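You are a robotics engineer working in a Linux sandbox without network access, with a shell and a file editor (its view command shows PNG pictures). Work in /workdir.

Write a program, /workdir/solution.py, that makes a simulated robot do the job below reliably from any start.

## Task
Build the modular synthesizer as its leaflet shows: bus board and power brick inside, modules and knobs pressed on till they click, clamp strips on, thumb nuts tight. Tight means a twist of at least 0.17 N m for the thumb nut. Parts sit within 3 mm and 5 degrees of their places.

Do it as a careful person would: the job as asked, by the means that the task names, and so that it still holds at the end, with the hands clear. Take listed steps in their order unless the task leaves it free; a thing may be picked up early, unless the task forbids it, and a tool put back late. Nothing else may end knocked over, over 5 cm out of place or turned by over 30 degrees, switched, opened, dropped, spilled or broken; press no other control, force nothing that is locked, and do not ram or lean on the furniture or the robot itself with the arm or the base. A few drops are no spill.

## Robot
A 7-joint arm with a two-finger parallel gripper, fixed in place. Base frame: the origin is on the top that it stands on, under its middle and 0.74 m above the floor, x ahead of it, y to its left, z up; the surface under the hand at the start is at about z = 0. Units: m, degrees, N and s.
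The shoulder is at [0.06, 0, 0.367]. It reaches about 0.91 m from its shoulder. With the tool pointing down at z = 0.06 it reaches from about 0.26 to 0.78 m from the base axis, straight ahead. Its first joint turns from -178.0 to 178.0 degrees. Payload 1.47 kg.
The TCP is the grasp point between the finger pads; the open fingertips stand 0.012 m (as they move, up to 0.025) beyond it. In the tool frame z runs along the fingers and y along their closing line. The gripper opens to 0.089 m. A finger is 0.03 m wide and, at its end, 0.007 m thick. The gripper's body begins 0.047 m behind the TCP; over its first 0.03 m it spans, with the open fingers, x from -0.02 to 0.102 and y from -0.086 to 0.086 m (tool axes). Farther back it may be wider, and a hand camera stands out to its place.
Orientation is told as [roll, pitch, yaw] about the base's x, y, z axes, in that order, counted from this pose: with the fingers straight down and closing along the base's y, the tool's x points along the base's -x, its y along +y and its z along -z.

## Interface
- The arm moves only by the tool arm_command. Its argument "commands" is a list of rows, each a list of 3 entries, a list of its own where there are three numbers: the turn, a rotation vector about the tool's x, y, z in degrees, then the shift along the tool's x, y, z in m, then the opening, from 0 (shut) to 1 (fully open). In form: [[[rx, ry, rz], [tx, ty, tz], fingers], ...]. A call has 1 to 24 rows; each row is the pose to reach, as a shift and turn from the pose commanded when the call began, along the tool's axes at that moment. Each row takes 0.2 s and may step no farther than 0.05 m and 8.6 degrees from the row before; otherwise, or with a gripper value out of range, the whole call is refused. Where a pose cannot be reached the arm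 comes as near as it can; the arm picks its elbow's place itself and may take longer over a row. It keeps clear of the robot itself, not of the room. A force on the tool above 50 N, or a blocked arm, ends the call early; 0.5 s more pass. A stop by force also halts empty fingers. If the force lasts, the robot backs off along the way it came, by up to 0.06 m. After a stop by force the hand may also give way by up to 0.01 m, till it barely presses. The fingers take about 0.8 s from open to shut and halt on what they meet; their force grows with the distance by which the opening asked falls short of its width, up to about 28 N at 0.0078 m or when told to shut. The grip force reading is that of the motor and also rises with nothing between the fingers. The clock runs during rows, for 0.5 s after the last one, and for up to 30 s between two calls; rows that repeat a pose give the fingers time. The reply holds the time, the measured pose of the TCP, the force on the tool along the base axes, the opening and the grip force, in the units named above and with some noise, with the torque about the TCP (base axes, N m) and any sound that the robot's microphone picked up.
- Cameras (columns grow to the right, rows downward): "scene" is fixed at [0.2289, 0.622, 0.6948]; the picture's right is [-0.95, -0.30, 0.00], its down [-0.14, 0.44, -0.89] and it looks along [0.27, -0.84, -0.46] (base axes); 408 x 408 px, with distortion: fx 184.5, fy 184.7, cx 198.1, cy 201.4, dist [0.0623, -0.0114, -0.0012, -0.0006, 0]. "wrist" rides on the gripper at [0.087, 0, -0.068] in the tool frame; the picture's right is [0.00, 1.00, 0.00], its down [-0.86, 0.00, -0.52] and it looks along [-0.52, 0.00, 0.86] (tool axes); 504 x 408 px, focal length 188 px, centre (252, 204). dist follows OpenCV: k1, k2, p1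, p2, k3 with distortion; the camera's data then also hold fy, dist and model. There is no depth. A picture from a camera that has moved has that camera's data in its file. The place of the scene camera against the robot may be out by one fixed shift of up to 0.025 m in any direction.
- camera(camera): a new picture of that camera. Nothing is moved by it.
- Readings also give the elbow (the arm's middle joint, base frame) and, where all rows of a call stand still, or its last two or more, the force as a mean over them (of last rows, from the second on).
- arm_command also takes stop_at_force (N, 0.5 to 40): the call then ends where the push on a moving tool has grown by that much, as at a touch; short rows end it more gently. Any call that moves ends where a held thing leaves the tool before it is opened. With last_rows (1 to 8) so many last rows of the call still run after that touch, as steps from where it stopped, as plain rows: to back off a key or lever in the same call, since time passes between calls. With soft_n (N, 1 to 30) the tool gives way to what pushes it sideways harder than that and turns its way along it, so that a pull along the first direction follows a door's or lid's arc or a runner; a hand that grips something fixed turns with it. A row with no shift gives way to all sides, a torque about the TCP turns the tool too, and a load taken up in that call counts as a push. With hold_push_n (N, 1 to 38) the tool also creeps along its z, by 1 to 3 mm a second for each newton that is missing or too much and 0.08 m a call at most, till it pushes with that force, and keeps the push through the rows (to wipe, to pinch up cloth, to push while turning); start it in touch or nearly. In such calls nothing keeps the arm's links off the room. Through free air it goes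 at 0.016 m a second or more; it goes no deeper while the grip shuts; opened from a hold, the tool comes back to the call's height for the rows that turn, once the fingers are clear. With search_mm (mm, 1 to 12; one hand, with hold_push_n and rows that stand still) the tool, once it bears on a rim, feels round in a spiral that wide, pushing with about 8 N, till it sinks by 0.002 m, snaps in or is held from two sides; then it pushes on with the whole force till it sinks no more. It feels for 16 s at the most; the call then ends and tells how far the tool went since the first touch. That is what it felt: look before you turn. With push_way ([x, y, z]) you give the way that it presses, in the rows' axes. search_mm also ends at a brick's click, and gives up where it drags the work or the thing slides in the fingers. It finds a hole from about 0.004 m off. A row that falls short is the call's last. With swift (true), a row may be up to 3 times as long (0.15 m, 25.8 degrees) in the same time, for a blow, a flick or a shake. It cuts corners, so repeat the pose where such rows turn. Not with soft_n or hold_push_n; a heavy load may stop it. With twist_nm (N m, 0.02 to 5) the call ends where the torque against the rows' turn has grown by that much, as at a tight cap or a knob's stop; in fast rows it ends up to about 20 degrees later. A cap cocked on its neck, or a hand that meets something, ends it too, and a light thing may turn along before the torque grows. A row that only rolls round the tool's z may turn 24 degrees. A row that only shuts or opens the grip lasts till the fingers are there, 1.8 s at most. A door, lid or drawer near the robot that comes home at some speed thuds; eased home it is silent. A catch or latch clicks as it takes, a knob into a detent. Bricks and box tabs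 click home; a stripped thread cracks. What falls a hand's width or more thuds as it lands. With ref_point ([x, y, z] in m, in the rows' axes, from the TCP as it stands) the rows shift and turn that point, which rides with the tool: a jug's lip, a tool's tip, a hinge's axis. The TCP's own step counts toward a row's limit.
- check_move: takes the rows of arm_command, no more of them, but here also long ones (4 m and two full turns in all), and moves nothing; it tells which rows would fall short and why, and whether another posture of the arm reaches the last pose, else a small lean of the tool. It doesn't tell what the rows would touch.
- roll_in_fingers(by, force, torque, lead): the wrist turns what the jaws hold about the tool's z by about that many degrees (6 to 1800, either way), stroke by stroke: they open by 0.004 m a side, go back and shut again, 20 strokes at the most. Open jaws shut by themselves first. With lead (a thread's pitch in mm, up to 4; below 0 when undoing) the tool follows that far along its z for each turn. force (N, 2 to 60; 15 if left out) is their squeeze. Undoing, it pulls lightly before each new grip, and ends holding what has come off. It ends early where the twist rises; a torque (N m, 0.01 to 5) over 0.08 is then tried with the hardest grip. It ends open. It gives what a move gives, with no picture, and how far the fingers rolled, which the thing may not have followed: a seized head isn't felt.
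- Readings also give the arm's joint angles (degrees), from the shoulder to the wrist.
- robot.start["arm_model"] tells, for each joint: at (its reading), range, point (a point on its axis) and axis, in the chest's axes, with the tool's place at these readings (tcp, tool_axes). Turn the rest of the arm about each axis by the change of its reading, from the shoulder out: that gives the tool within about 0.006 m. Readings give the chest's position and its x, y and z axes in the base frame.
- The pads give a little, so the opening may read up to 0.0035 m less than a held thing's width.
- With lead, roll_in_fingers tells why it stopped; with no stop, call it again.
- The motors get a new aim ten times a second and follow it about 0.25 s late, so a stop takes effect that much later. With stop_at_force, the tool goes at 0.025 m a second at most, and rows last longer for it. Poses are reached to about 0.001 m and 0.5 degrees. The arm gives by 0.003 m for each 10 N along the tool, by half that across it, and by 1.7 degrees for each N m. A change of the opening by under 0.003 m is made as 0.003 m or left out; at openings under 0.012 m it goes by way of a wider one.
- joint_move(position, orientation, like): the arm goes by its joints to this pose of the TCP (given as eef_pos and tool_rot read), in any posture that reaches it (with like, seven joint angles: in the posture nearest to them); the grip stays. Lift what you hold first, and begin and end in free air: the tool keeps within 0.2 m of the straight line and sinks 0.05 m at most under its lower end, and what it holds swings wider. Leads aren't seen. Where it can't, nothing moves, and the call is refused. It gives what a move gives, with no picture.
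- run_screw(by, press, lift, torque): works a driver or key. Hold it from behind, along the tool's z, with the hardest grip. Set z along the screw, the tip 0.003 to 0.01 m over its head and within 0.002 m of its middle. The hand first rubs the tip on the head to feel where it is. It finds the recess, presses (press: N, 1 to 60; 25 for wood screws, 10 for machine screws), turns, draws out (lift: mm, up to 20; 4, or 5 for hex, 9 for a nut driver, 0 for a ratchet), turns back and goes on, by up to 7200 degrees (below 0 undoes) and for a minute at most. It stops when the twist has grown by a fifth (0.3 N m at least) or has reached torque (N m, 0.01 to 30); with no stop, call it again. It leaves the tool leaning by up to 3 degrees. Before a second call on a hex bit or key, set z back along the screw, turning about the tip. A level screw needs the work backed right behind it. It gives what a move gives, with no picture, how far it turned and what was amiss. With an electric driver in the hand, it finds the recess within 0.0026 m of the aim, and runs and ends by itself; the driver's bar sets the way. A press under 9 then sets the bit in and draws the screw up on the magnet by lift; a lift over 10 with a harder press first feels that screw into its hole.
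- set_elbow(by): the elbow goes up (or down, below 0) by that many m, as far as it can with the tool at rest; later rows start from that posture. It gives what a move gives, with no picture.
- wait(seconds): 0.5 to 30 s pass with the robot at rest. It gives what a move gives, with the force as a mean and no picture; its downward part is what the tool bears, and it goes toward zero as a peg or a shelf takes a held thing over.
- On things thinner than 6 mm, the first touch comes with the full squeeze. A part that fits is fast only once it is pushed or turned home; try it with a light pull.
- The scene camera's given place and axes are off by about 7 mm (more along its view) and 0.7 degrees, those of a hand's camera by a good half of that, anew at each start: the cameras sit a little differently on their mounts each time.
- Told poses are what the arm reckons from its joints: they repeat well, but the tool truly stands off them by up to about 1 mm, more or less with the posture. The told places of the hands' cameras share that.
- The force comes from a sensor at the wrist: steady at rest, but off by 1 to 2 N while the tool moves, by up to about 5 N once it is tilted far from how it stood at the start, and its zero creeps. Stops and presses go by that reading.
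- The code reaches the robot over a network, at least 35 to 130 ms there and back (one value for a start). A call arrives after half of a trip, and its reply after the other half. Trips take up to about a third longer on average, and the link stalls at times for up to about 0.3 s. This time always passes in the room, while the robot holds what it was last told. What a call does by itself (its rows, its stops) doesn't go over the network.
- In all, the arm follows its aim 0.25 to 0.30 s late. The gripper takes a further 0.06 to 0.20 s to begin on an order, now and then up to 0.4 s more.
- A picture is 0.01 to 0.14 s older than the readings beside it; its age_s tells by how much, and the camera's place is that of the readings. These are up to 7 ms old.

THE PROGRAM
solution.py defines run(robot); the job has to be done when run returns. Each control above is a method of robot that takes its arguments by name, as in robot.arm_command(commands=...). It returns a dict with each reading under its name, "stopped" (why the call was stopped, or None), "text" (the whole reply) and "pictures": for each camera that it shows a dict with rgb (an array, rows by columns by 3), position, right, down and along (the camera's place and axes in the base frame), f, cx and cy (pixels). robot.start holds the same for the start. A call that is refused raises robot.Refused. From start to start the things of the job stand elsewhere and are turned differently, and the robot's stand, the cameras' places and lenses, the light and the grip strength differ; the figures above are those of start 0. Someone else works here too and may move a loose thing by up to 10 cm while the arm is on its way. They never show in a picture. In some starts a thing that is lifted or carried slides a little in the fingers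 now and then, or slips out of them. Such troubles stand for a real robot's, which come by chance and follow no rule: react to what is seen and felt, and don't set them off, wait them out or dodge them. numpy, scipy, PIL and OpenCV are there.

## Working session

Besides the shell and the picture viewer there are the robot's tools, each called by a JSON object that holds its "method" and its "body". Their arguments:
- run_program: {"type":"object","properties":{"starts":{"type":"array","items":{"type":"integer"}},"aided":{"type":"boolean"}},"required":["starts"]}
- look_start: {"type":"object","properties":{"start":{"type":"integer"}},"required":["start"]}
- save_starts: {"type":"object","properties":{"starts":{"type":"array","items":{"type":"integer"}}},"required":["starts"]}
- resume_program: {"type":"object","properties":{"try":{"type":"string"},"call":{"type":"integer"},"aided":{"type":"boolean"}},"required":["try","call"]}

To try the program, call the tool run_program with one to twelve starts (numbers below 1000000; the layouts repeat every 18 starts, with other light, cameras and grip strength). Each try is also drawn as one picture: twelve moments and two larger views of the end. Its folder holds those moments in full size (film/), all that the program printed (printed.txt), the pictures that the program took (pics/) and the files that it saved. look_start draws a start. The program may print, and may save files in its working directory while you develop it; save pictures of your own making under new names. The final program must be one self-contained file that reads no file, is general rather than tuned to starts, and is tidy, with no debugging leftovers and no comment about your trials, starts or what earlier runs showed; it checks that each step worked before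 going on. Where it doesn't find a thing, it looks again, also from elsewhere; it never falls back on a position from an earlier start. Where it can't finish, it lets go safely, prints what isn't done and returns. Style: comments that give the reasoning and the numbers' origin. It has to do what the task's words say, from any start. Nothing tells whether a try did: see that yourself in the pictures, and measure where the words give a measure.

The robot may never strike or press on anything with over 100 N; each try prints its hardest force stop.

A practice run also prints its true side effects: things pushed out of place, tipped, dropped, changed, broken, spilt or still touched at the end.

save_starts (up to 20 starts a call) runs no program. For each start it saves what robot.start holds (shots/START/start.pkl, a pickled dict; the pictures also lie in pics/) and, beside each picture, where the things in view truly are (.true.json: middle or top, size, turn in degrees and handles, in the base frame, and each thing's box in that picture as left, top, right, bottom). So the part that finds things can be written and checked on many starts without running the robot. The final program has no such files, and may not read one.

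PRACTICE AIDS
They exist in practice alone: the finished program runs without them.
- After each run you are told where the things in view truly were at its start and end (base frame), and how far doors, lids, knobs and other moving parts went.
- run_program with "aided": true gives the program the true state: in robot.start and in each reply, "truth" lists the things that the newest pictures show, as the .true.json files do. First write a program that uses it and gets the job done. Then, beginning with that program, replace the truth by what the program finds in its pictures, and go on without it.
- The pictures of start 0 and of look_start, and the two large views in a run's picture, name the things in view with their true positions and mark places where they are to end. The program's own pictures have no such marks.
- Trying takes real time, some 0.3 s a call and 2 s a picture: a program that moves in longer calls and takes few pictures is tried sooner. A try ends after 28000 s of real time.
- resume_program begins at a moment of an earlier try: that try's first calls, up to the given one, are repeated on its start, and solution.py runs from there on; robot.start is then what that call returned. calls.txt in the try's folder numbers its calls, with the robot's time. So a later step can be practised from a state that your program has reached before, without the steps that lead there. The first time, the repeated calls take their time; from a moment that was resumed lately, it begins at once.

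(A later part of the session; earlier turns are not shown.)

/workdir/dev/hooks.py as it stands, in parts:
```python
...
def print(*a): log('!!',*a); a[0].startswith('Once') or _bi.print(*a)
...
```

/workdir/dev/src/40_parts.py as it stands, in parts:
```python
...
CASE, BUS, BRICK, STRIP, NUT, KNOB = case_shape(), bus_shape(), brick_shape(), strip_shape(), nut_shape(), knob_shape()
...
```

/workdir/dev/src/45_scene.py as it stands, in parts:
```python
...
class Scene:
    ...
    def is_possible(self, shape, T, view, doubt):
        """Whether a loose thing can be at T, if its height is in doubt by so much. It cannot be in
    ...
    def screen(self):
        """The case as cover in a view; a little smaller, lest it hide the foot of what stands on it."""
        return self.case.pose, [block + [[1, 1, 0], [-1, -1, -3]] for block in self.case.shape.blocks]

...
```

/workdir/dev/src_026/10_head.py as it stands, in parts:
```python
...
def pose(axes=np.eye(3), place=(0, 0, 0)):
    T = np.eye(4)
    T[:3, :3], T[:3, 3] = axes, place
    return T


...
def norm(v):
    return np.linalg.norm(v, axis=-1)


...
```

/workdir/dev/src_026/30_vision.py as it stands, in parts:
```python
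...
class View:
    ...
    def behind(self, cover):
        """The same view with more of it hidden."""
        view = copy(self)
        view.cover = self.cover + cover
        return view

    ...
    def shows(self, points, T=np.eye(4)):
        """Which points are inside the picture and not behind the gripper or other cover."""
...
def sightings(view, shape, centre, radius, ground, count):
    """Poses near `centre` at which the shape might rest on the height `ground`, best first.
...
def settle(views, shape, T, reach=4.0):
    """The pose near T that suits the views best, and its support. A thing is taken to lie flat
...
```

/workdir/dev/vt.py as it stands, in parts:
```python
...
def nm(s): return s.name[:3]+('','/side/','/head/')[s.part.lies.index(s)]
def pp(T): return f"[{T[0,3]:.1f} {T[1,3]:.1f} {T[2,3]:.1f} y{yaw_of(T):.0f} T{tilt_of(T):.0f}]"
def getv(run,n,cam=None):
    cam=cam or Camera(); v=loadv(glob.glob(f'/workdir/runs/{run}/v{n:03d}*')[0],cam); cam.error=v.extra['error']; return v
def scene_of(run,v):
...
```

```bash
cd /workdir; cat dev/src/40_parts.py; cat dev/hooks.py; cat dev/vt.py; cat dev/d4.py
```

```text
# ----------------------------------------------------------------------------------------------
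# The kit. Sizes were measured in the hand camera's pictures, heights of seats by touch.
# ----------------------------------------------------------------------------------------------

# A way to take a part: the lowest spot for the middle of the fingertips, the side that the
# camera is on (the jaws close across that), the part's width there, and for a poor hold how many
# degrees of extra lean it is worth to avoid it. A poor hold only serves to set the part down elsewhere.
Hold = namedtuple("Hold", "spot heading width poor", defaults=[0])

PITCH = 40.64                       # 8 units of the Eurorack grid: the width of a module's slot
STUD_X, STUD_Y = 122.0, 58.0
SHAFT_Y = 33.0
REST_HEIGHT = 18.0                  # of the ribs on which the strips and the bus board are laid out


def case_shape():
    """The case; x runs along it, and y from the brick's bay toward the bus board's pins."""
    shape = Shape("case", 50, 360)
    shape.levels = (0.0,)
    shape.blocks.append(box(103, 56, (0, 9)))
    for side in (-1, 1):
        cheek = (side * 102.8, side * 139.6)
        shape.rectangle(cheek, 72.2, 50)
        shape.blocks += [box(cheek, 72.2, (0, 50)), box(103, (side * 56, side * 72.5), (0, 48)),
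                         box(103, (side * 65.2, side * 72.5), (0, 50))]
        for y, z, inward, key in ((56, 48, 1, BRIGHTER), (65.2, 50, 1, BRIGHTER), (72.5, 50, -1, ANY)):
            shape.edge((-100, side * y, z), (100, side * y, z), (0, side * inward, 0), key, spacing=6)
        shape.edge((side * 102.4, -52, 9.5), (side * 102.4, 52, 9.5), (-side, 0, 0), spacing=6)
        shape.ring(side * 61, 26, 12, 6.7, GOLDEN)
        shape.solids.append(box(3, 3, (9, 22)) + (side * 61, 26, 0))
        shape.solids += [box(1.5, (51, 56) * np.array(side), (9, 46)) + (k * PITCH / 2, 0, 0) for k in (-3, -1, 1, 3)]
        for y in (-STUD_Y, STUD_Y):
            shape.ring(side * STUD_X, y, 68, 2.3, count=8)
            shape.solids.append(box(3, 3, (50, 68)) + (side * STUD_X, y, 0))
    shape.rectangle(28.5, (-47.6, -4.6), 14, BRIGHTER)
    shape.rectangle(25.6, (-44.7, -7.5), 14, DARKER)
    shape.solids.append(box(28.5, (-47.6, -4.6), (9, 14)))
    shape.mark((-27, 27), range(-40, -10, 4), 14, (5, 0, 0))
    shape.paint("walnut", (-130, -112, 112, 130), (-40, -20, 0, 20, 40), 50)
    return shape


def tray_shape(x, y):
    shape = Shape("tray", 12, 180)
    shape.levels = (0.0,)
    shape.blocks.append(box(x, y, (0, 4)))
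    for side in (-1, 1):    # the corners are rounded, so the rim's edges stop short of them
        for inset, key in ((0, DARKER), (5.5, BRIGHTER)):
            a, b = side * (x - inset), side * (y - inset)
            shape.edge((a, 12 - y, 12), (a, y - 12, 12), (-side, 0, 0), key, spacing=6)
            shape.edge((12 - x, b, 12), (x - 12, b, 12), (0, -side, 0), key, spacing=6)
        shape.solids += [box((side * x, side * (x - 5)), y, (0, 12.5)), box(x, (side * y, side * (y - 5)), (0, 12.5))]
    return shape


def bus_shape():
    shape = Shape("bus board", 2, 180)
    shape.levels = (REST_HEIGHT, 6.0)      # on its rest, or half off it
    shape.guesses = [turn(x=angle) for angle in (-40, -20, 20, 40)]
    shape.cuboid(92.3, 20, (0, 2), GREENER)
    for x in PITCH * np.arange(-2, 3):
        shape.cuboid((x - 5, x + 5), 11.3, (2, 12.5), BLACK_ON_GREEN)
        shape.rectangle((x - 2.1, x + 2.1), 10, 12.8, GOLD_ON_BLACK)
    for x in (-61, 61):
        shape.ring(x, 0, 2, 3.4, count=8)
    shape.paint("green", (-71, -51, -27, -14, 14, 27, 51, 71), (-12, 0, 12), 2)
    shape.holds = [Hold((x, 0, 4.5), 90, 10) for x in (0, -PITCH, PITCH)]      # by a header
    return shape


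def brick_shape():
    shape = Shape("power brick", 18, 180)
    shape.rectangle(24.4, 17.4, 18.2, BRIGHTER, spacing=3)
    for x, side in product(range(-18, 19, 6), (-1, 1)):      # its seven vents
        shape.edge((x + 0.9 * side, -12, 18.2), (x + 0.9 * side, 12, 18.2), (-side, 0, 0), DARKER, spacing=6)
    shape.solids.append(box(25, 18, (0, 18)))
    shape.paint("grey", (-21, 21), (-15, 0, 15), 18.2)
    shape.holds = [Hold((0, 0, 8.5), 90, 50), Hold((0, 0, 8.5), 0, 36)]        # above the bay's fence
    for aside in (0, 14, -14, 24, -24):     # where it lies hemmed in: by its top edge or a corner
        shape.holds += [Hold((0, aside, 13), 90, 50, 20 + abs(aside)), Hold((aside, 0, 13), 0, 36, 20 + abs(aside))]
    return shape


def module_shape(name, colour, shafts):
    """A module; its name is printed on the side that goes to the case's front, at y below zero."""
    shape = Shape(f"{name} module", 22, 360)
    shape.rectangle(20, 64.3, 22.2)
    shape.cuboid(4.7, 10.2, (22, 44), DARKER, 3)
    shape.blocks += [box(20, 64.3, (20, 22)), box(16, 54.4, (0, 20))]
    shape.solids += [box(3, (y - 3, y + 3), (22, 37)) for y in shafts]
    # The word at the back is under 13 mm long; the name is 22 mm long with one shaft, 32 with two.
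    letters = np.arange(7.5, 10.6 if len(shafts) == 1 else 15.1, 0.75)
    shape.mark(np.r_[-letters, letters], (-17.5, -16.5, -15.5), 22.2, (0, 4.5, 0))
    if len(shafts) == 1:    # four jacks take the second shaft's place
        shape.mark((-12, -9, -6, 6, 9, 12), (-28, -41), 23, (0, 6.5, 0))
    shape.paint(colour, (-14, 14), (-56, -48, 24, 34, 44, 56), 22.2)
    shape.holds = [Hold((0, 0, 27), heading, width) for heading, width in ((90, 10), (-90, 10), (0, 22), (180, 22))]

    # It may lean on something, lie on its side (79 degrees) or on its handle (125), and then shows its body.
    tumbled = Shape(shape.name, 22, 360)
    tumbled.cuboid(20, 64.3, (20, 22.2), ANY)
    tumbled.cuboid(16, 54.4, (0, 20), ANY)
    tumbled.cuboid(4.7, 10.2, (22, 44), DARKER, 3)
    tumbled.solids, tumbled.marks, tumbled.paints = shape.solids, shape.marks, shape.paints
    tumbled.tilts = [turn(y=side * roll) for roll in (30, 55, 79, 125) for side in (-1, 1)] + [turn(x=20), turn(x=-20)]
    # Where the handle lies against something, only a corner of it can be pinched.
    tumbled.holds = shape.holds + [Hold((x, 0, 27), heading, 22, 2 * abs(x)) for x in (-8, 8, -16, 16) for heading in (0, 180)]
    shape.may_lie_as(tumbled)
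    return shape


def strip_shape():
    shape = Shape("clamp strip", 8, 180)
    shape.levels = (REST_HEIGHT, 2.0)
    shape.proof = LIKELY        # rails, rims and the mat's lines all look somewhat like it
    shape.rectangle(134, 7.9, 8.1)
    for x in (-STUD_X, STUD_X):
        shape.ring(x, 0, 8.1, 3.9, DARKER)
    shape.blocks.append(box(134, 8, (0, 8)))
    shape.paint("grey", range(-110, 111, 20), (0,), 8.1)
    # Half a slot off its middle the fingers pass between two shafts, and the camera sees one hole.
    shape.holds = [Hold((PITCH / 2, 0, 2), 0, 16), Hold((PITCH / 2, 0, 2), 180, 16)]
    shape.holds += [Hold((x, 0, 2), heading, 16, x) for x in (80, 110, 128) for heading in (0, 180)]

    on_edge = Shape(shape.name, 16, 180)
    on_edge.cuboid(134, 4, (0, 16), ANY)
    on_edge.rectangle(134, 4, 16.1)
    on_edge.paint("grey", range(-110, 111, 20), (0,), 16.1)
    on_edge.holds = [Hold((x, 0, 5), heading, 8, x) for x in (0, 80, 110, 128) for heading in (0, 180)]
    shape.may_lie_as(on_edge, turn(x=45))       # from 27 degrees on it falls flat by itself
    return shape


def add_falls(shape, radius, depth):
    """A round part may lie on its side, with its top toward +x, or on its head. A quarter turn in
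    the hand brings it one lie nearer to upright. On its side it is taken at the top's end, so that
    the fingers reach only a few mm below it once it stands. Next to a wall it is taken with the
    fingers' edge, since they are wider than it is."""
    by_edge = [Hold((x, 0, 3.5), 0, 2 * radius, 30) for x in (8, -8)]
    shape.holds += by_edge
    side = shape.laid(turn(y=90), radius, 360)
    side.guesses = [turn(z=angle) for angle in range(45, 360, 45)]
    side.holds = [Hold((6, 0, 2.5), heading, 2 * radius) for heading in (180, 0)]
    side.holds += [Hold((x, 0, 3.5), heading, 2 * radius, 30) for x in (12, -8) for heading in (180, 0)]
    side.holds += [Hold((0, y, 3.5), heading, shape.height, 40) for y in (0, 8, -8) for heading in (90, -90)]
    shape.may_lie_as(side, turn(y=-80))
    head = shape.laid(turn(y=180), depth, 0)
    head.holds = [Hold((0, 0, 2.5), heading, 2 * radius) for heading in (180, 0)] + by_edge
    shape.may_lie_as(head, turn(y=-87))


def nut_shape():
    """A knurled head, 9 mm high, on a narrow boss."""
    shape = Shape("thumb nut", 14, 0)
    shape.barrel(12.1, 5.3, 14.2, GOLDEN)
    shape.barrel(7, 0, 5.3, ANY)
    for z, face in ((14.2, UP), (0, -UP)):
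        shape.ring(0, 0, z, 3, DARKER, face, count=14)
    shape.paint("brass", (-7, -4, 4, 7), (-6, 6), 10)
    shape.holds = [Hold((0, 0, 3.5), 0, 24)]
    add_falls(shape, 12, 10)
    return shape


def knob_shape():
    shape = Shape("knob", 17, 0)
    shape.barrel(9.9, 0, 16.5, DARKER)
    shape.ring(0, 0, 17.3, 7.5, BRIGHTER, count=24)
    shape.ring(0, 0, 0, 3.2, ANY, -UP, count=8)
    shape.solids.append(box(7.5, 7.5, (16.5, 17)))
    shape.paint("black", (-3, 3), (-3, 3), 12)
    shape.holds = [Hold((0, 0, 4.5), 0, 20)]
    add_falls(shape, 10, 17)
    return shape


CASE, BUS, BRICK, STRIP, NUT, KNOB = case_shape(), bus_shape(), brick_shape(), strip_shape(), nut_shape(), knob_shape()
TRAYS = (tray_shape(120.5, 148.5), tray_shape(105.5, 93.5))
# The modules from left to right, as the leaflet shows them: name, colour and the shafts' places.
RACK = (("red", "red", (-SHAFT_Y, SHAFT_Y)), ("blue", "blue", (SHAFT_Y,)), ("yellow", "yellow", (-SHAFT_Y, SHAFT_Y)),
        ("green", "green", (SHAFT_Y,)), ("white", "grey", (SHAFT_Y,)))

# A part's place in the case; by how much it stands above that when only set down; how far it slides
# down its pins, fence, ribs, stud or shaft to get there; and what takes it home.
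Seat = namedtuple("Seat", "shape place proud guided finish")

# The leaflet's steps. It has the knobs last, and they would leave the fingers no room at the strips.
STEPS = (
    [Seat(BUS, (0, 26, 13), 0, 9, None), Seat(BRICK, (0, -26, 8), 0, 6, None)],
    [Seat(module_shape(*module), ((k - 2) * PITCH, 0, 28), 0.9, 17, "press") for k, module in enumerate(RACK)],
    [Seat(STRIP, (0, y, 50), 0, 18, None) for y in (STUD_Y, -STUD_Y)],
    [Seat(NUT, (x * STUD_X, y * STUD_Y, 58), 5.3, 4.7, "tighten") for x, y in ((-1, 1), (1, -1), (1, 1), (-1, -1))],
    [Seat(KNOB, ((k - 2) * PITCH, y, 52), 1.0, 12, "press") for k, module in enumerate(RACK) for y in module[2]],
)
SEATS = [seat for step in STEPS for seat in step]

FIXTURES = np.array([box(2000, 2000, (-50, 0)), *STAND])        # the table and the robot
# The leaflets stand behind the mat; the hand keeps out of that part of the bench, told in the case's frame.
LEAFLETS = np.array([box(900, (335, 700), (0, 300))])


# ---- development hooks (not part of the final program)
import pickle as _pk, time as _tm, functools as _ft, traceback as _tb, builtins as _bi, os as _os
np.set_printoptions(precision=2, suppress=True, linewidth=200)
_LOG=open('log.txt','a',buffering=1); _T0=_tm.time(); _S=dict(n=0,t=0,calls=0,scene=None)
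def log(*a): _bi.print(f"{_S['t']:6.1f}",*a,file=_LOG)
def print(*a): log('!!',*a); a[0].startswith('Once') or _bi.print(*a)
_STD=('time_s','eef_pos','tool_rot','ft_force','moment','width','finger_force','joint angles','elbow','joints allow','chest','mean force')
def _p(T): return f"[{T[0,3]:.1f} {T[1,3]:.1f} {T[2,3]:.1f} y{yaw_of(T):.1f}"+(f" T{min(tilt_of(T),180-tilt_of(T)):.1f}" if 0.3<tilt_of(T)<179.7 else '')+"]"
def _c(T):
    sc=_S['scene']; return _p(inv(sc.case.pose)@T if sc and sc.case else T)
def _n(s): return s.name[:3]+('','/side/','/head/')[s.part.lies.index(s)]
_call=Arm.call
def _call2(self,control,**k):
    try: r=_call(self,control,**k)
    except Trouble as t: log('REFUSED',str(t)[:200]); raise
    _S['tr']=r.get('truth'); _S['tr']=_S['tr']['things'] if isinstance(_S['tr'],dict) else _S['tr']; _S['t']=r['time_s']; _S['calls']+=1
    ex=[l[:400 if control!='arm_command' else 160].replace('the force on the tool changed by as much as was asked','TOUCH').split('; the comm')[0] for l in r['text'].split('\n') if not l.startswith(_STD)]
    log(f"   #{_S['calls']} {control[:4]}{len(k.get('commands',''))}",*[f'{a[:6]}={v}' for a,v in k.items() if a in('hold_push_n','search_mm')],_c(self.tool),'F',r['ft_force'],'w',round(self.width,1),self.joints.round().astype(int),' | '.join(ex)); return r
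Arm.call=_call2
_snap=Scene.snap
def _snap2(self):
    _S['scene']=self; arm=self.arm; cam=arm.robot.camera; got={}
    class R:
        def camera(s,**k): got['r']=cam(**k); return got['r']
    real=arm.robot; arm.robot=R()
    try: v=_snap(self)
    finally: arm.robot=real
    _S['n']+=1; _S['calls']+=1; v.n=_S['n']; d=got['r']; p=dict(d['pictures']['wrist']); p['rgb']=cv2.imencode('.png',p['rgb'])[1]
    tag=_tb.extract_stack()[-2].name; tag=tag if tag!='look' else [f.name for f in _tb.extract_stack()[:-2] if f.name!='w'][-1]
    _pk.dump(dict(pic=p,tool=arm.tool,width=arm.width,tag=tag,truth=d.get('truth'),error=self.camera.error,case=self.case and self.case.pose,
        built=[SEATS.index(s) for s in self.built],loose=[(t.shape.name,t.pose) for t in self.loose],load=arm.load and (arm.load.shape.name,arm.load.pose)),open(f"v{v.n:03d}_{tag}.pkl",'wb'))
    tr=d.get('truth') or []; tr=tr['things'] if isinstance(tr,dict) else tr
    odd=[f"{t['name']} tilt {t['tilt']} "+_c(shift(*np.array(t['centre'])*1000)@turn(z=t['yaw'])) for t in tr if t.get('tilt',0)>8 and 'centre' in t and t['name'].split()[-1] in('module','nut','knob','strip','brick','board') and (self.built or t['tilt']>50)]
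    log(f"   #{_S['calls']} v{v.n} {tag}",*odd); return v
Scene.snap=_snap2
def _hook(cls,name,after):
    f=getattr(cls,name)
    def w(self,*a,**k):
        pre=after(self,None,*a) if after.__name__=='both' else None
        r=f(self,*a,**k); after(self,(r,pre),*a); return r
    setattr(cls,name,w)
_hook(Scene,'calibrate',lambda s,r,c: log('calibrated',s.camera.error[:3,3],turn_of(s.camera.error),_p(r[0])))
_hook(Scene,'survey',lambda s,r,*a: log('survey',*[f"{_n(t.shape)}{t.score:.2f}{_c(t.pose)}" for t in s.loose+list(s.trays.values())]))
_hook(Scene,'note',lambda s,r,v,shape,c,rad,*a: rad==160 and log('note',*[f"{_n(t.shape)}{t.score:.2f}{_c(t.pose)}" for t in s.loose if t.view and t.view.n==v.n]))
def both(s,r,t,v):
    if r is None: return t.pose,t.view
    log('confirm',_n(t.shape),r[0],getattr(r[1][1],'n',''),[round(float(x.support(t.shape,t.pose)),2) for x in (r[1][1],v) if x],_c(t.pose),'moved',np.round(gap(t.pose,r[1][0]),1))
_hook(Scene,'confirm',both)
def both(s,r,v):
    if r is None: return s.case.pose
    log('case',r[0],round(float(v.support(s.case.shape,s.case.pose)),2),_p(s.case.pose))
_hook(Scene,'track_case',both)
def _sits(s,r,seat,v,proud=0):
    P=s.seat_pose(seat,proud); T=fit([v],seat.shape,P,(3,3,.7,.5,.5,3 if seat.shape.symmetry else .01),3); log('sits' if seat not in s.built else 'review',seat.shape.name,r[0],round(float(v.support(seat.shape,T)),2),_p(inv(P)@T))
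_hook(Scene,'sits',_sits)
def both(s,r,v):
    L=s.arm.load
    if r is None: return L.pose
    D=L.pose@inv(r[1]); tip=np.array([0,0,20.]); log('load',L.shape.name,[round(float(v.support(L.shape,s.arm.tool@P)),2) for P in (r[1],L.pose)],apply(D,tip)-tip,turn_of(D))
_hook(Builder,'measure_load',both)
def both(s,r,goal,*a):
    if r: log('lowered',r[0],'off',s.tool[:3,3]-goal[:3,3])
_hook(Arm,'lower',both)
def both(s,r,t,origin,g):
    if r is None: log('take',_n(t.shape),'tool on part',_p(g.tool),'open',g.opening,'tool',_p(origin@g.tool))
_hook(Builder,'take',both)
def both(s,r,seat):
    log('=== done' if r else '=== install',seat.shape.name,np.round(seat.place),'real',round(_tm.time()-_T0),'cpu',round(_tm.process_time()))
_hook(Builder,'install',both)
_run=run
def run(robot):
    try: _run(robot)
    except BaseException: log(_tb.format_exc()); raise
import glob,pickle,time,json,sys
for _f in sorted(glob.glob('/workdir/dev/src/[0-9]*.py')): exec(compile(open(_f).read(),_f,'exec'))
np.set_printoptions(precision=2, suppress=True, linewidth=200)
def loadv(f,cam):
    d=pickle.load(open(f,'rb')); p=dict(d['pic']); p['rgb']=cv2.imdecode(p['rgb'],1)
    v=View(p,cam,d['tool'],d['width']); v.tag=d['tag']; v.truth=d.get('truth'); v.file=f; v.extra=d; return v
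def loadrun(run,cam=None):
    cam=cam or Camera(); return [loadv(f,cam) for f in sorted(glob.glob(run+'/v[0-9]*.pkl'))],cam
def truth(start):
    tr={}
    for t in json.load(open(f'/workdir/shots/{start%18}/pics/000_scene.true.json'))['things']:
        tr.setdefault(t['name'].split()[0],[]).append(shift(*np.array(t['centre'])*1000)@turn(z=t['yaw'])@shift(z=-t['size'][2]*500))
    return tr
def draw(v,items,sc=3,crop=None,gam=1.4):
    im=cv2.resize((255*(v.image/255)**(1/gam)).astype(np.uint8),None,fx=sc,fy=sc,interpolation=cv2.INTER_CUBIC)
    for shape,T in items:
        P,n,f,c=v.edges(shape,T,2.0); u=v.project(P,T)
        for a,b,k in zip(u,f,c):
            good=k>0.5 and norm(a-b)<1
            cv2.circle(im,tuple(np.round(((a+0.5)*sc-0.5)*8).astype(int)),8,(0,255,255) if good else (255,0,255),-1,cv2.LINE_AA,3)
    if crop:
        c=(v.project(np.array([0,0,items[0][0].top/2]),items[0][1])*sc).astype(int); im=cv2.getRectSubPix(im,crop,tuple(map(float,c)))
    return im
def sheet(ims,cols,out='/workdir/v/a.png'):
    w=max(i.shape[1] for i in ims); h=max(i.shape[0] for i in ims); M=np.zeros((h*((len(ims)+cols-1)//cols),w*cols,3),np.uint8)
    for k,i in enumerate(ims): M[h*(k//cols):h*(k//cols)+i.shape[0],w*(k%cols):w*(k%cols)+i.shape[1]]=i
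    cv2.imwrite(out,M[:,:,::-1])
def geofit(make,g,obs,names,prior=1.5,iters=4):
    """fit geometry numbers g[names] of make(g) on obs=[(views,T,slack,cam)], alternating with poses"""
    g=dict(g); g0=dict(g)
    for it in range(iters):
        S=make(g); A=[];B=[]; Sd=[make({**g,n:g[n]+0.002}) for n in names]; H=np.eye(len(names))/prior**2; r=-np.array([g[n]-g0[n] for n in names])/prior**2
        for k,(views,T,slack,cam) in enumerate(obs):
            T=fit(views,S,T,slack,2.5,camera=cam); obs[k]=(views,T,slack,cam); Js=[];ms=[];ws=[]
            for v in views:
                P,n,f,c=v.edges(S,T,2.0); u=v.project(P,T); m=((f-u)*n).sum(1); eye=apply(inv(T),v.pose[:3,3])
                cols=[]
                for D in Sd:
                    Q=D.seen_from(eye)[:,0]; d=norm(P[:,None]-Q[None]); Q=Q[d.argmin(1)]; Q=np.where(d.min(1)[:,None]<0.02,Q,P)
                    cols.append(((v.project(Q,T)-u)*n).sum(1)/0.002)
                for p in np.eye(6)*.01: cols.append(((v.project(P,T@nudge(p))-u)*n).sum(1)/.01)
                Js.append(np.stack(cols,1)); ms.append(m); ws.append(c/(1+(m/0.5)**2)/0.25)
            J,m,w=map(np.concatenate,(Js,ms,ws)); N=len(names); F=J.T*w@J; b=J.T@(w*m); F[N:,N:]+=np.diag(np.array(slack,float)**-2)
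            K=F[:N,N:]@np.linalg.inv(F[N:,N:]); H+=F[:N,:N]-K@F[N:,:N]; r+=b[:N]-K@b[N:]
        st=np.linalg.solve(H,r)
        for n,s in zip(names,st): g[n]=round(float(g[n]+s),2)
    return g
def things(v):
    t=v.truth or []; return t['things'] if isinstance(t,dict) else t
def nm(s): return s.name[:3]+('','/side/','/head/')[s.part.lies.index(s)]
def pp(T): return f"[{T[0,3]:.1f} {T[1,3]:.1f} {T[2,3]:.1f} y{yaw_of(T):.0f} T{tilt_of(T):.0f}]"
def getv(run,n,cam=None):
    cam=cam or Camera(); v=loadv(glob.glob(f'/workdir/runs/{run}/v{n:03d}*')[0],cam); cam.error=v.extra['error']; return v
def scene_of(run,v):
    d=pickle.load(open('/workdir/shots/0/start.pkl','rb')); B=Builder(type('R',(),dict(start=d))); sc=B.scene; sc.camera=v.camera; sc.mount=inv(v.extra["tool"])@v.pose
    sc.bench=v.extra['case']; sc.case=Thing(CASE,sc.bench); sc.set_built([SEATS[k] for k in v.extra['built']])
    for f in sorted(glob.glob(f'/workdir/runs/{run}/v0*survey.pkl'))[:3]:
        w=loadv(f,v.camera); sc.overviews.append(w)
        for x,y,_ in NEAR_BY:
            c=apply(w.extra['case'],(x,y,10))
            if norm(c[:2]-w.pose[:2,3])<220:
                for S in TRAYS:
                    for T,s in detect(w,S,c,110,1):
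                        if s>SURE: sc.trays[S]=Thing(S,grounded(T),w,s)
    return B,sc
# d4.py run x y z n... crops round a base-frame place
exec(open('/workdir/dev/vt.py').read())
run=sys.argv[1].replace('_','_start'); p=np.array(sys.argv[2:5],float); ims=[]
for n in map(int,sys.argv[5:]):
    v=getv(run,n); d=norm(p-v.pose[:3,3]); u=v.project(p)
    if not v.shows(p[None])[0]: continue
    print(n,v.tag,round(d),[(t['tilt'],t['centre']) for t in things(v) if 'centre' in t and norm(np.array(t['centre'])*1000-p)<15],end='; ')
    im=cv2.resize((255*(v.image/255)**(1/1.4)).astype(np.uint8),None,fx=d/40,fy=d/40,interpolation=cv2.INTER_CUBIC)
    ims.append(cv2.getRectSubPix(im,(300,300),tuple(map(float,u*d/40))))
sheet(ims[:15],5)
```

```bash
cd /workdir; cat dev/lg.sh; dev/lg.sh 032_start112 700 860 230 | grep -v ' arm_' | head -70
```

```text
#!/bin/bash
# lg.sh run t0 t1 [width]
awk -v a=$2 -v b=$3 '$1+0>=a && $1+0<=b' runs/$1/log.txt | sed 's/  */ /g; s/\[ /[/g; s/out of reach, approached as far as the arm can/OOR/; s/thumb nut/nut/g' | cut -c1-${4:-200}
 700.3 #305 v74 tighten
 700.3 case True 0.82 [219.1 -350.1 0.4 y89.6 T0.3]
 700.3 sits nut True 0.67 [-0.5 0.8 0.1 y-0.0]
 700.3 === done nut [122. -58. 58.] real 764 cpu 58
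 700.3 === install nut [122. 58. 58.] real 764 cpu 58
 703.3 #307 v75 locate
 703.3 confirm thu True 9 [0.75, 0.87] [207.6 25.2 4.1 y-89.6 T0.3] moved [2.2 0. ]
 703.3 take thu tool on part [2.6 -0.0 31.8 y-0.0 T18.0] open 34 tool [197.1 -140.4 35.8 y45.0 T18.0]
 709.9 #310 v76 take
 709.9 confirm thu True 75 [0.79, 0.78] [208.2 24.9 4.1 y-44.6 T0.3] moved [0.6 0. ]
 717.1 !! Once more: the nut slipped out of the fingers.
 720.6 #316 v77 locate
 720.6 confirm thu False [0.0] [208.1 24.7 4.1 y-48.3 T0.3] moved [0. 0.]
 720.6 note thu0.89[309.3 26.4 2.4 y-89.6 T0.3]
 731.4 #319 v78 locate
 731.4 confirm thu True 77 [0.86, 0.74] [307.8 25.1 4.3 y-89.6 T0.3] moved [2.7 0. ]
 731.4 take thu tool on part [3.7 -0.0 32.4 y-0.0 T25.0] open 34 tool [199.7 -43.0 36.4 y-15.0 T25.0]
 736.6 #321 v79 take
 736.6 confirm thu True 78 [0.66, 0.59] [307.6 24.4 4.3 y-104.6 T0.3] moved [0.8 0. ]
 745.3 #325 v80 aim_at
 745.3 load nut [0.3, 0.69] [-0.7 0. -1.44] [0.04 -0.26 -0.02]
 745.3 case True 0.76 [219.7 -350.1 -0.7 y89.8]
 748.1 lowered True off [0.08 -0.07 6.17]
 758.5 #330 v81 bring
 758.5 case True 0.74 [219.4 -349.8 -0.9 y89.8]
 758.5 sits nut True 0.86 [0.2 0.5 0.0 y-0.0]
 761.0 #332 v82 straddle
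 761.0 case True 0.7 [219.1 -349.9 -0.4 y89.6]
```

```bash
cd /workdir; python3 dev/d4.py 032_112 246 -164 11 $(seq 78 100)
```

```text
78 locate 209 []; 79 take 144 []; 80 aim_at 239 []; 81 bring 254 []; 82 straddle 231 []; 83 tighten 225 []; 84 survey 617 []; 85 survey 433 []; 86 survey 340 []; 87 survey 384 []; 90 survey 585 []; 92 locate 323 []; 93 locate 233 []; 94 locate 335 []; 96 survey 248 []; 97 survey 322 []; 99 survey 194 []; 100 survey 347 []; 
```

View /workdir/v/a.png

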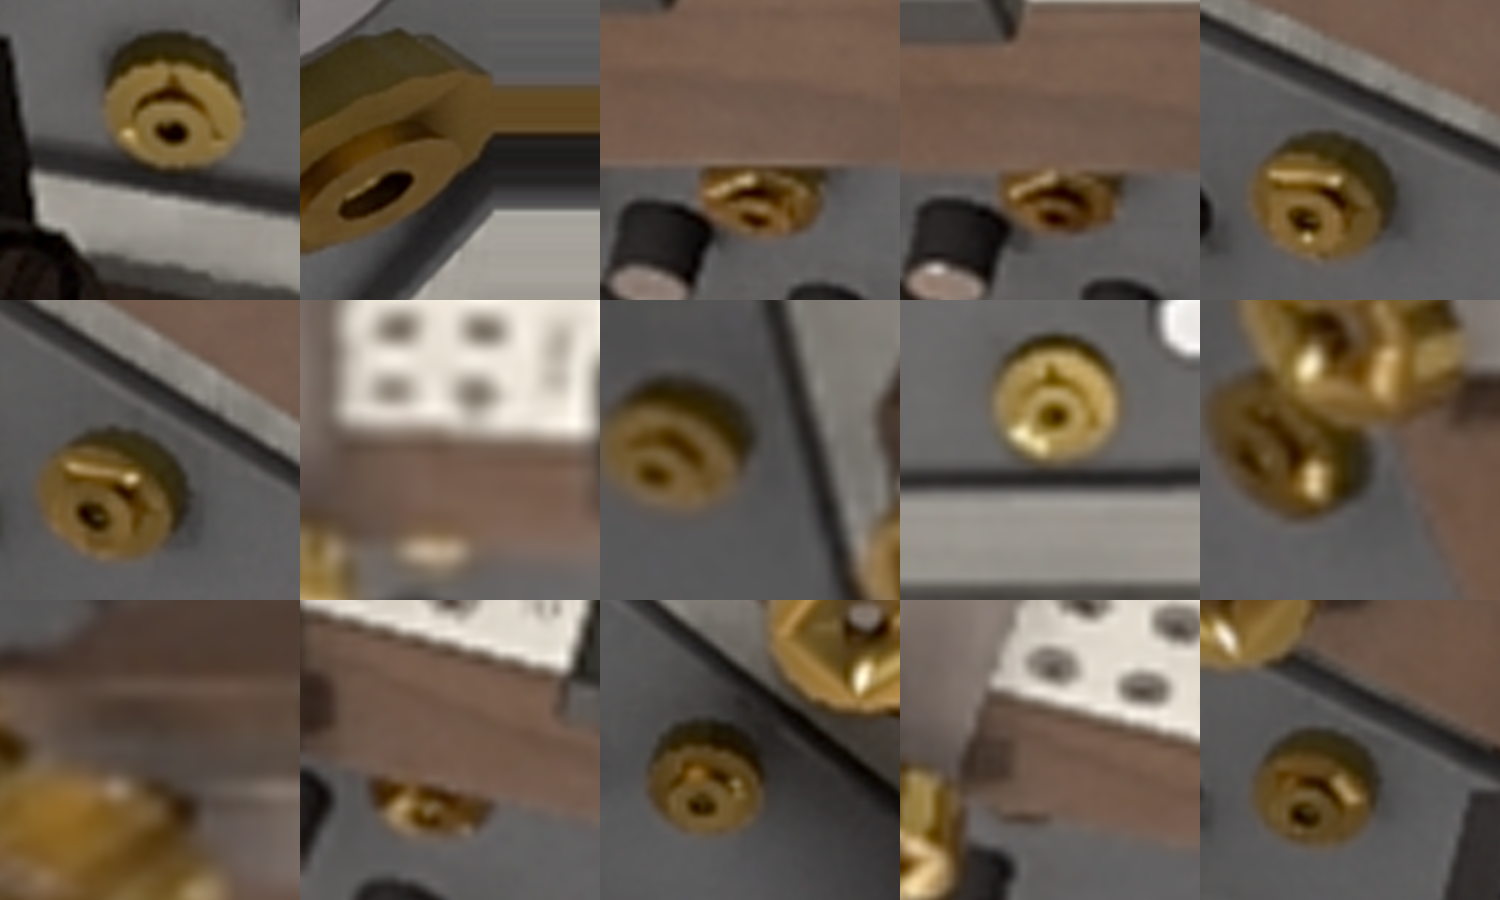

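```bash
cd /workdir; dev/lg.sh 032_start112 709 721 260; echo; dev/lg.sh 032_start112 810 960 260 | grep -v ' arm[0-9_]' | head -50
```

```text
 709.1 #308 arm_24 [217.0 16.0 66.3 y-44.8 T18.1] F [0.6, -0.1, -0.5] w 34.7 [-62 3 22 172 -71 20 -15] stops so far: 2
 709.9 #309 arm_1 [217.0 16.1 66.5 y-44.8 T18.1] F [0.5, -0.2, -0.4] w 34.7 [-62 3 22 172 -71 20 -15] stops so far: 2
 709.9 #310 v76 take
 709.9 confirm thu True 75 [0.79, 0.78] [208.2 24.9 4.1 y-44.6 T0.3] moved [0.6 0. ]
 713.0 #311 arm_10 [209.8 23.0 35.7 y-44.3 T18.1] F [0.7, 0.0, -0.7] w 34.7 [-66 16 21 166 -93 24 2] stops so far: 2
 714.5 #312 arm_2 [209.7 22.9 35.7 y-44.3 T18.1] F [0.7, -0.2, -0.6] w 23.7 [-66 16 21 166 -93 24 2] stops so far: 2
 715.7 #313 arm_24 [185.7 4.0 119.7 y-48.3 T17.9] F [0.6, 0.0, -0.9] w 0.0 [-52 -14 16 174 -31 27 -50] stops so far: 2 | stopped in row 3: the held thing left the tool
 717.1 #314 arm_4 [185.7 3.9 119.7 y-48.3 T18.0] F [0.7, 0.1, -0.7] w 0.0 [-52 -14 16 174 -31 27 -49] stops so far: 2
 717.1 !! Once more: the nut slipped out of the fingers.
 720.6 #315 arm_14 [199.3 18.7 183.2 y-135.8 T15.2] F [1.2, -0.5, -0.5] w 0.0 [-56 -27 11 166 5 55 -5] stops so far: 2
 720.6 #316 v77 locate
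 720.6 confirm thu False [0.0] [208.1 24.7 4.1 y-48.3 T0.3] moved [0. 0.]
 720.6 note thu0.89[309.3 26.4 2.4 y-89.6 T0.3]

 865.2 #360 roll0 [122.4 58.0 89.2 y-142.1 T1.0] F [0.4, 0.3, -0.3] w 36.8 [-34 -2 -35 174 -10 7 -7] stops so far: 2 | fingers rolled: 203.0 | strokes: 4 | stopped: the twist at the wrist rose to the torque asked for
 867.4 #363 v83 tighten
 867.4 case True 0.71 [218.8 -348.7 0.3 y89.5]
 867.4 sits nut True 0.76 [-0.2 -0.0 -0.0 y-0.0]
 867.4 === done nut [122. 58. 58.] real 1010 cpu 65
 867.4 === install nut [-122. -58. 58.] real 1010 cpu 65
 871.1 #365 v84 survey
 876.7 #367 v85 survey
 884.0 #369 v86 survey
 891.1 #371 v87 survey
 898.3 #373 v88 survey
 902.0 #375 join0 [-256.3 167.3 228.0 y-88.5 T0.4] F [0.4, 0.0, -0.3] w 32.0 [-90 31 -1 91 0 58 -92] stops so far: 2
 903.2 #377 v89 survey
 907.1 #379 v90 survey
 913.1 #381 v91 survey
 913.1 survey kno0.95[206.9 -29.5 3.3 y-89.5] kno0.95[307.8 -28.8 3.2 y-89.5] kno0.95[257.2 -29.1 3.4 y-89.5] kno0.91[358.5 -84.0 3.7 y-89.5] kno0.91[308.1 -84.3 3.6 y-89.5] kno0.90[207.2 -84.8 3.7 y-89.5] kno0.90[257.6 -84.6 3.8 y-89.5] thu0.46[-11.4 -21.1 52
 918.9 #383 v92 locate
 918.9 confirm thu/side/ False 87 [0.63, 0.2] [-14.3 12.6 51.7 y-170.7] moved [0. 0.]
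 918.9 note thu/side/0.68[121.8 -63.5 50.7 y-102.6]
 928.7 #385 v93 locate
 928.7 confirm thu/side/ False 92 [0.68, 0.3] [121.8 -63.5 50.7 y-102.6] moved [0. 0.]
 928.7 note
 939.2 #387 v94 locate
 939.2 confirm thu False 87 [0.46, 0.19] [-11.4 -21.1 52.0 y-89.5] moved [0. 0.]
 939.2 note thu0.51[-4.8 -34.6 50.2 y-89.5] thu0.50[-7.0 27.1 52.6 y-89.5] thu/side/0.70[124.3 54.4 51.0 y82.6]
 950.5 #389 v95 survey
 956.6 #391 v96 survey
```

```bash
cd /workdir; cat > /tmp/a1.py <<'E'
exec(open('/workdir/dev/vt.py').read())
run='032_start112'; p=np.array([246,-164,4.])
for n in (78,82,83,85,86,87,94,96,99,100,101,102):
    try: v=getv(run,n)
    except Exception: continue
    B,sc=scene_of(run,v)
    if not v.shows(p[None]+[0,0,10])[0]: continue
    w=v.behind([sc.screen()])
    out=[]
    for S in NUT.lies:
        for T in sightings(w,S,p,30,2.0,2):
            T,s=settle([w],S,T)
            out.append(f"{nm(S)} {s:.2f} {pp(T)} poss={sc.is_possible(S,T,w,12)}")
    print(n,v.tag,round(norm(p-v.pose[:3,3])),*out,sep='\n    ')
E
python3 /tmp/a1.py
```

```text
82
    straddle
    236
    thu 0.68 [247.9 -151.3 1.0 y0 T0] poss=True
    thu 0.27 [244.3 -165.1 1.4 y0 T0] poss=True
    thu/side/ 0.64 [245.5 -157.0 2.3 y62 T0] poss=True
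    thu/side/ 0.86 [245.9 -153.2 -1.3 y-140 T24] poss=True
    thu/head/ 0.92 [248.9 -147.6 1.6 y-0 T0] poss=True
    thu/head/ 0.40 [247.8 -160.2 2.2 y1 T18] poss=True
83
    tighten
    231
    thu 0.68 [248.0 -151.1 1.3 y0 T0] poss=True
    thu 0.21 [250.5 -166.1 1.4 y0 T0] poss=True
    thu/side/ 0.63 [245.0 -156.1 2.0 y48 T0] poss=True
    thu/side/ 0.61 [248.8 -156.9 1.9 y112 T0] poss=True
    thu/head/ 0.91 [248.7 -147.7 1.8 y-0 T0] poss=True
    thu/head/ 0.22 [251.4 -165.0 2.7 y-0 T0] poss=True
85
    survey
    437
    thu 0.70 [249.7 -151.4 2.5 y-0 T0] poss=True
    thu 0.35 [217.3 -178.5 3.3 y0 T0] poss=True
    thu/side/ 0.73 [255.7 -153.5 3.2 y176 T0] poss=True
    thu/side/ 0.73 [250.0 -153.9 -0.4 y110 T0] poss=True
    thu/head/ 0.89 [245.3 -148.0 3.0 y0 T0] poss=True
    thu/head/ 0.50 [217.1 -178.2 2.4 y0 T0] poss=True
86
    survey
    346
    thu 0.80 [246.3 -151.0 1.9 y0 T0] poss=True
    thu 0.30 [247.3 -135.0 1.5 y0 T0] poss=True
    thu/side/ 0.63 [249.0 -155.1 1.2 y-129 T0] poss=True
    thu/side/ 0.82 [247.8 -143.9 1.5 y-89 T0] poss=True
    thu/head/ 0.84 [246.1 -152.6 1.7 y0 T0] poss=True
    thu/head/ 0.32 [246.7 -135.6 1.5 y-0 T0] poss=True
87
    survey
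    389
    thu 0.72 [247.3 -147.2 1.6 y2 T27] poss=True
    thu 0.62 [268.8 -169.6 1.3 y0 T0] poss=False
    thu/side/ 0.75 [249.7 -154.8 -0.1 y117 T0] poss=True
    thu/side/ 0.62 [264.5 -165.4 1.8 y98 T0] poss=False
    thu/head/ 0.86 [247.4 -147.6 2.9 y0 T0] poss=True
    thu/head/ 0.67 [267.6 -166.3 2.1 y0 T0] poss=False
94
    locate
    338
    thu/side/ 0.66 [265.6 -140.4 -1.1 y37 T0] poss=True
96
    survey
    253
    thu 0.67 [248.4 -152.4 2.5 y0 T0] poss=True
    thu 0.80 [247.6 -146.6 -4.1 y-0 T16] poss=True
    thu/side/ 0.79 [248.7 -154.8 0.5 y-75 T21] poss=True
    thu/side/ 0.70 [248.2 -151.3 1.6 y-79 T0] poss=True
    thu/head/ 0.93 [247.9 -147.2 1.6 y-0 T0] poss=True
    thu/head/ 0.15 [241.8 -164.2 2.3 y-0 T0] poss=True
99
    survey
    200
    thu 0.95 [250.3 -151.1 1.2 y0 T15] poss=True
    thu 0.28 [263.3 -152.2 1.0 y0 T0] poss=True
    thu/side/ 0.39 [254.0 -161.5 2.8 y73 T0] poss=True
    thu/side/ 0.64 [251.7 -147.4 1.6 y-113 T0] poss=True
    thu/head/ 0.90 [246.8 -150.8 1.9 y-0 T0] poss=True
    thu/head/ 0.18 [262.2 -152.0 1.5 y0 T0] poss=True
100
    survey
    351
    thu 0.56 [248.4 -149.1 2.0 y-0 T0] poss=True
    thu 0.11 [255.4 -163.9 1.3 y-0 T0] poss=True
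    thu/side/ 0.53 [244.5 -156.9 0.9 y-156 T0] poss=True
    thu/side/ 0.54 [251.8 -142.8 2.2 y-91 T0] poss=True
    thu/head/ 0.88 [242.7 -156.2 0.6 y-0 T0] poss=True
    thu/head/ 0.53 [248.5 -149.5 6.0 y5 T21] poss=True
101
    survey
    308
    thu 0.67 [248.0 -150.4 -0.1 y-0 T0] poss=True
    thu 0.22 [251.1 -136.1 1.5 y-0 T0] poss=True
    thu/side/ 0.71 [250.4 -154.7 -0.9 y127 T0] poss=True
    thu/side/ 0.67 [247.7 -142.5 2.8 y-70 T0] poss=True
    thu/head/ 0.91 [247.0 -156.4 0.8 y0 T0] poss=True
    thu/head/ 0.67 [248.5 -155.5 5.1 y8 T39] poss=True
102
    survey
    396
    thu 0.83 [250.0 -150.6 2.1 y-1 T16] poss=True
    thu 0.48 [215.4 -156.0 2.6 y-0 T0] poss=False
    thu/side/ 0.61 [252.3 -153.6 -0.4 y163 T0] poss=True
    thu/side/ 0.49 [238.8 -150.2 1.0 y-17 T0] poss=True
    thu/head/ 0.83 [242.2 -143.0 0.6 y-0 T0] poss=True
    thu/head/ 0.46 [251.2 -158.1 3.0 y-0 T0] poss=True
```

```bash
cd /workdir; dev/lg.sh 032_start112 436 475 230; grep -c 'was blocked' runs/027_start1*/log.txt
```

```text
 438.3 #207 arm_17 [1.8 43.9 163.8 y-95.4] F [0.5, -0.2, -0.5] w 21.1 [-78 -1 6 149 0 32 -66] 
 438.3 #208 v62 review
 438.3 case True 0.78 [220.3 -350.0 0.4 y89.9]
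 438.3 review clamp strip True 0.77 [-0.1 -0.7 -0.3 y0.1 T0.3]
 438.3 case True 0.78 [220.3 -350.0 0.4 y89.9]
 438.3 review clamp strip True 0.81 [-0.8 0.9 0.0 y-0.0]
 438.3 === install nut [-122. 58. 58.] real 415 cpu 54
 443.4 #209 arm_20 [310.5 -12.3 83.6 y19.0 T15.0] F [0.8, -0.5, -0.6] w 21.1 [-40 -6 32 174 0 25 -118] 
 443.4 #210 v63 locate
 443.4 confirm thu True 9 [0.61, 0.66] [357.4 25.2 3.9 y-89.9] moved [3.6 0. ]
 443.4 take thu tool on part [3.7 -0.0 32.4 y-0.0 T25.0] open 34 tool [197.7 4.1 36.4 y-60.0 T25.0]
 449.6 #211 arm_24 [336.5 -1.7 117.8 y-123.4 T23.0] F [1.5, -1.2, -0.8] w 34.4 [-54 -19 42 173 37 48 -12] 
 451.9 #212 arm_7 [342.7 17.0 66.0 y-149.7 T24.9] F [1.6, -1.2, -0.6] w 34.4 [-55 2 39 175 38 27 7] 
 451.9 #213 v64 take
 451.9 confirm thu True 63 [0.71, 0.76] [358.8 25.6 4.0 y-149.9] moved [1.5 0. ]
 455.1 #214 arm_9 [355.4 24.2 36.6 y-149.8 T25.3] F [1.8, -1.3, -0.4] w 34.4 [-52 16 36 174 36 14 8] 
 456.5 #215 arm_2 [355.4 24.2 36.6 y-149.8 T25.3] F [1.6, -1.4, 0.2] w 24.3 [-52 16 36 174 36 14 8] 
 457.3 #216 arm_20 [355.3 23.7 36.6 y-149.8 T25.3] F [1.4, -0.9, -0.4] w 24.3 [-53 16 37 174 36 14 8] stops so far: 1 | stopped in row 1: the arm was blocked (arm near the robot's body)
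 458.7 #217 arm_4 [355.5 24.3 36.6 y-149.8 T25.3] F [1.6, -1.1, -0.5] w 24.3 [-53 16 37 174 36 14 8] stops so far: 1
 459.5 #218 arm_20 [355.5 23.6 37.4 y-149.8 T25.3] F [1.5, -1.3, -0.6] w 24.3 [-54 16 37 174 35 14 9] stops so far: 2 | stopped in row 2: the arm was blocked (arm near the robot's body)
 460.9 #219 arm_4 [355.5 24.0 37.3 y-149.8 T25.3] F [1.7, -1.3, -0.6] w 24.3 [-54 16 37 175 35 14 9] stops so far: 2
 465.8 #220 arm_20 [-125.4 59.1 120.1 y-180.0 T25.1] F [1.3, -1.0, -0.7] w 24.3 [-82 38 3 97 3 70 9] stops so far: 2
 465.8 #221 v65 aim_at
 465.8 load nut [0.68, 0.79] [-0.32 -0.04 -0.08] [0.01 0.14 -0.02]
 465.8 case True 0.81 [220.1 -350.3 -0.3 y89.9]
 468.8 #222 arm_12 [-125.8 58.7 100.0 y-179.9 T25.0] F [1.1, -0.6, -0.4] w 24.3 [-82 41 2 96 3 68 9] stops so far: 2 | stopped in row 9: TOUCH
 468.8 lowered True off [-0.64 0.11 4.19]
runs/027_start101/log.txt:0
runs/027_start102/log.txt:0
runs/027_start103/log.txt:0
runs/027_start104/log.txt:0
runs/027_start105/log.txt:0
runs/027_start106/log.txt:0
runs/027_start107/log.txt:0
runs/027_start108/log.txt:0
runs/027_start109/log.txt:0
runs/027_start110/log.txt:0
runs/027_start111/log.txt:0
runs/027_start112/log.txt:1
```

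```bash
cd /workdir; dev/lg.sh 032_start112 2940 3260 200 | grep -E 'take|!!|confirm|lowered|blocked|TOUCH|load' | head -50
```

```text
2957.7 confirm thu True 365 [0.51, 0.58] [-23.3 19.3 72.9 y-90.6 T40.4] moved [16.8 13.7]
2957.7 take thu tool on part [-6.6 0.0 32.3 y-0.0 T39.0] open 34 tool [200.2 -355.6 102.2 y89.0 T1.8]
2967.3 #1002 v389 take
2967.3 confirm thu False 388 [0.6, 0.0] [-23.3 19.3 72.9 y-0.1 T40.4] moved [0. 0.]
2967.3 !! Once more: the nut is not where it was.
3030.8 confirm thu/side/ True 393 [0.39, 0.61] [192.1 -31.4 4.5 y20.4] moved [8.5 110.2]
3060.7 #1025 arm_16 [191.9 -31.8 42.8 y95.3 T0.3] F [1.1, -0.3, -0.3] w 0.0 [-39 15 -8 169 -28 -4 156] stops so far: 2 | stopped in row 15: TOUCH
3060.7 lowered True off [0.5 -0.01 -10.16]
3071.3 confirm thu/side/ False [0.0] [159.4 -16.4 4.4 y20.4] moved [0. 0.]
3225.1 confirm thu/head/ True 403 [0.8, 0.9] [190.4 -24.9 4.5 y8.1] moved [7.3 0. ]
3225.1 take thu/head/ tool on part [13.1 -0.0 32.6 y-0.0 T32.0] open 30 tool [250.2 -146.5 36.6 y67.6 T32.0]
3238.9 #1083 v425 take
3238.9 confirm thu/head/ True 424 [0.71, 0.77] [189.6 -24.7 4.5 y-21.9] moved [0.9 0. ]
3249.0 !! Once more: the fingers did not get hold of the nut.
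```

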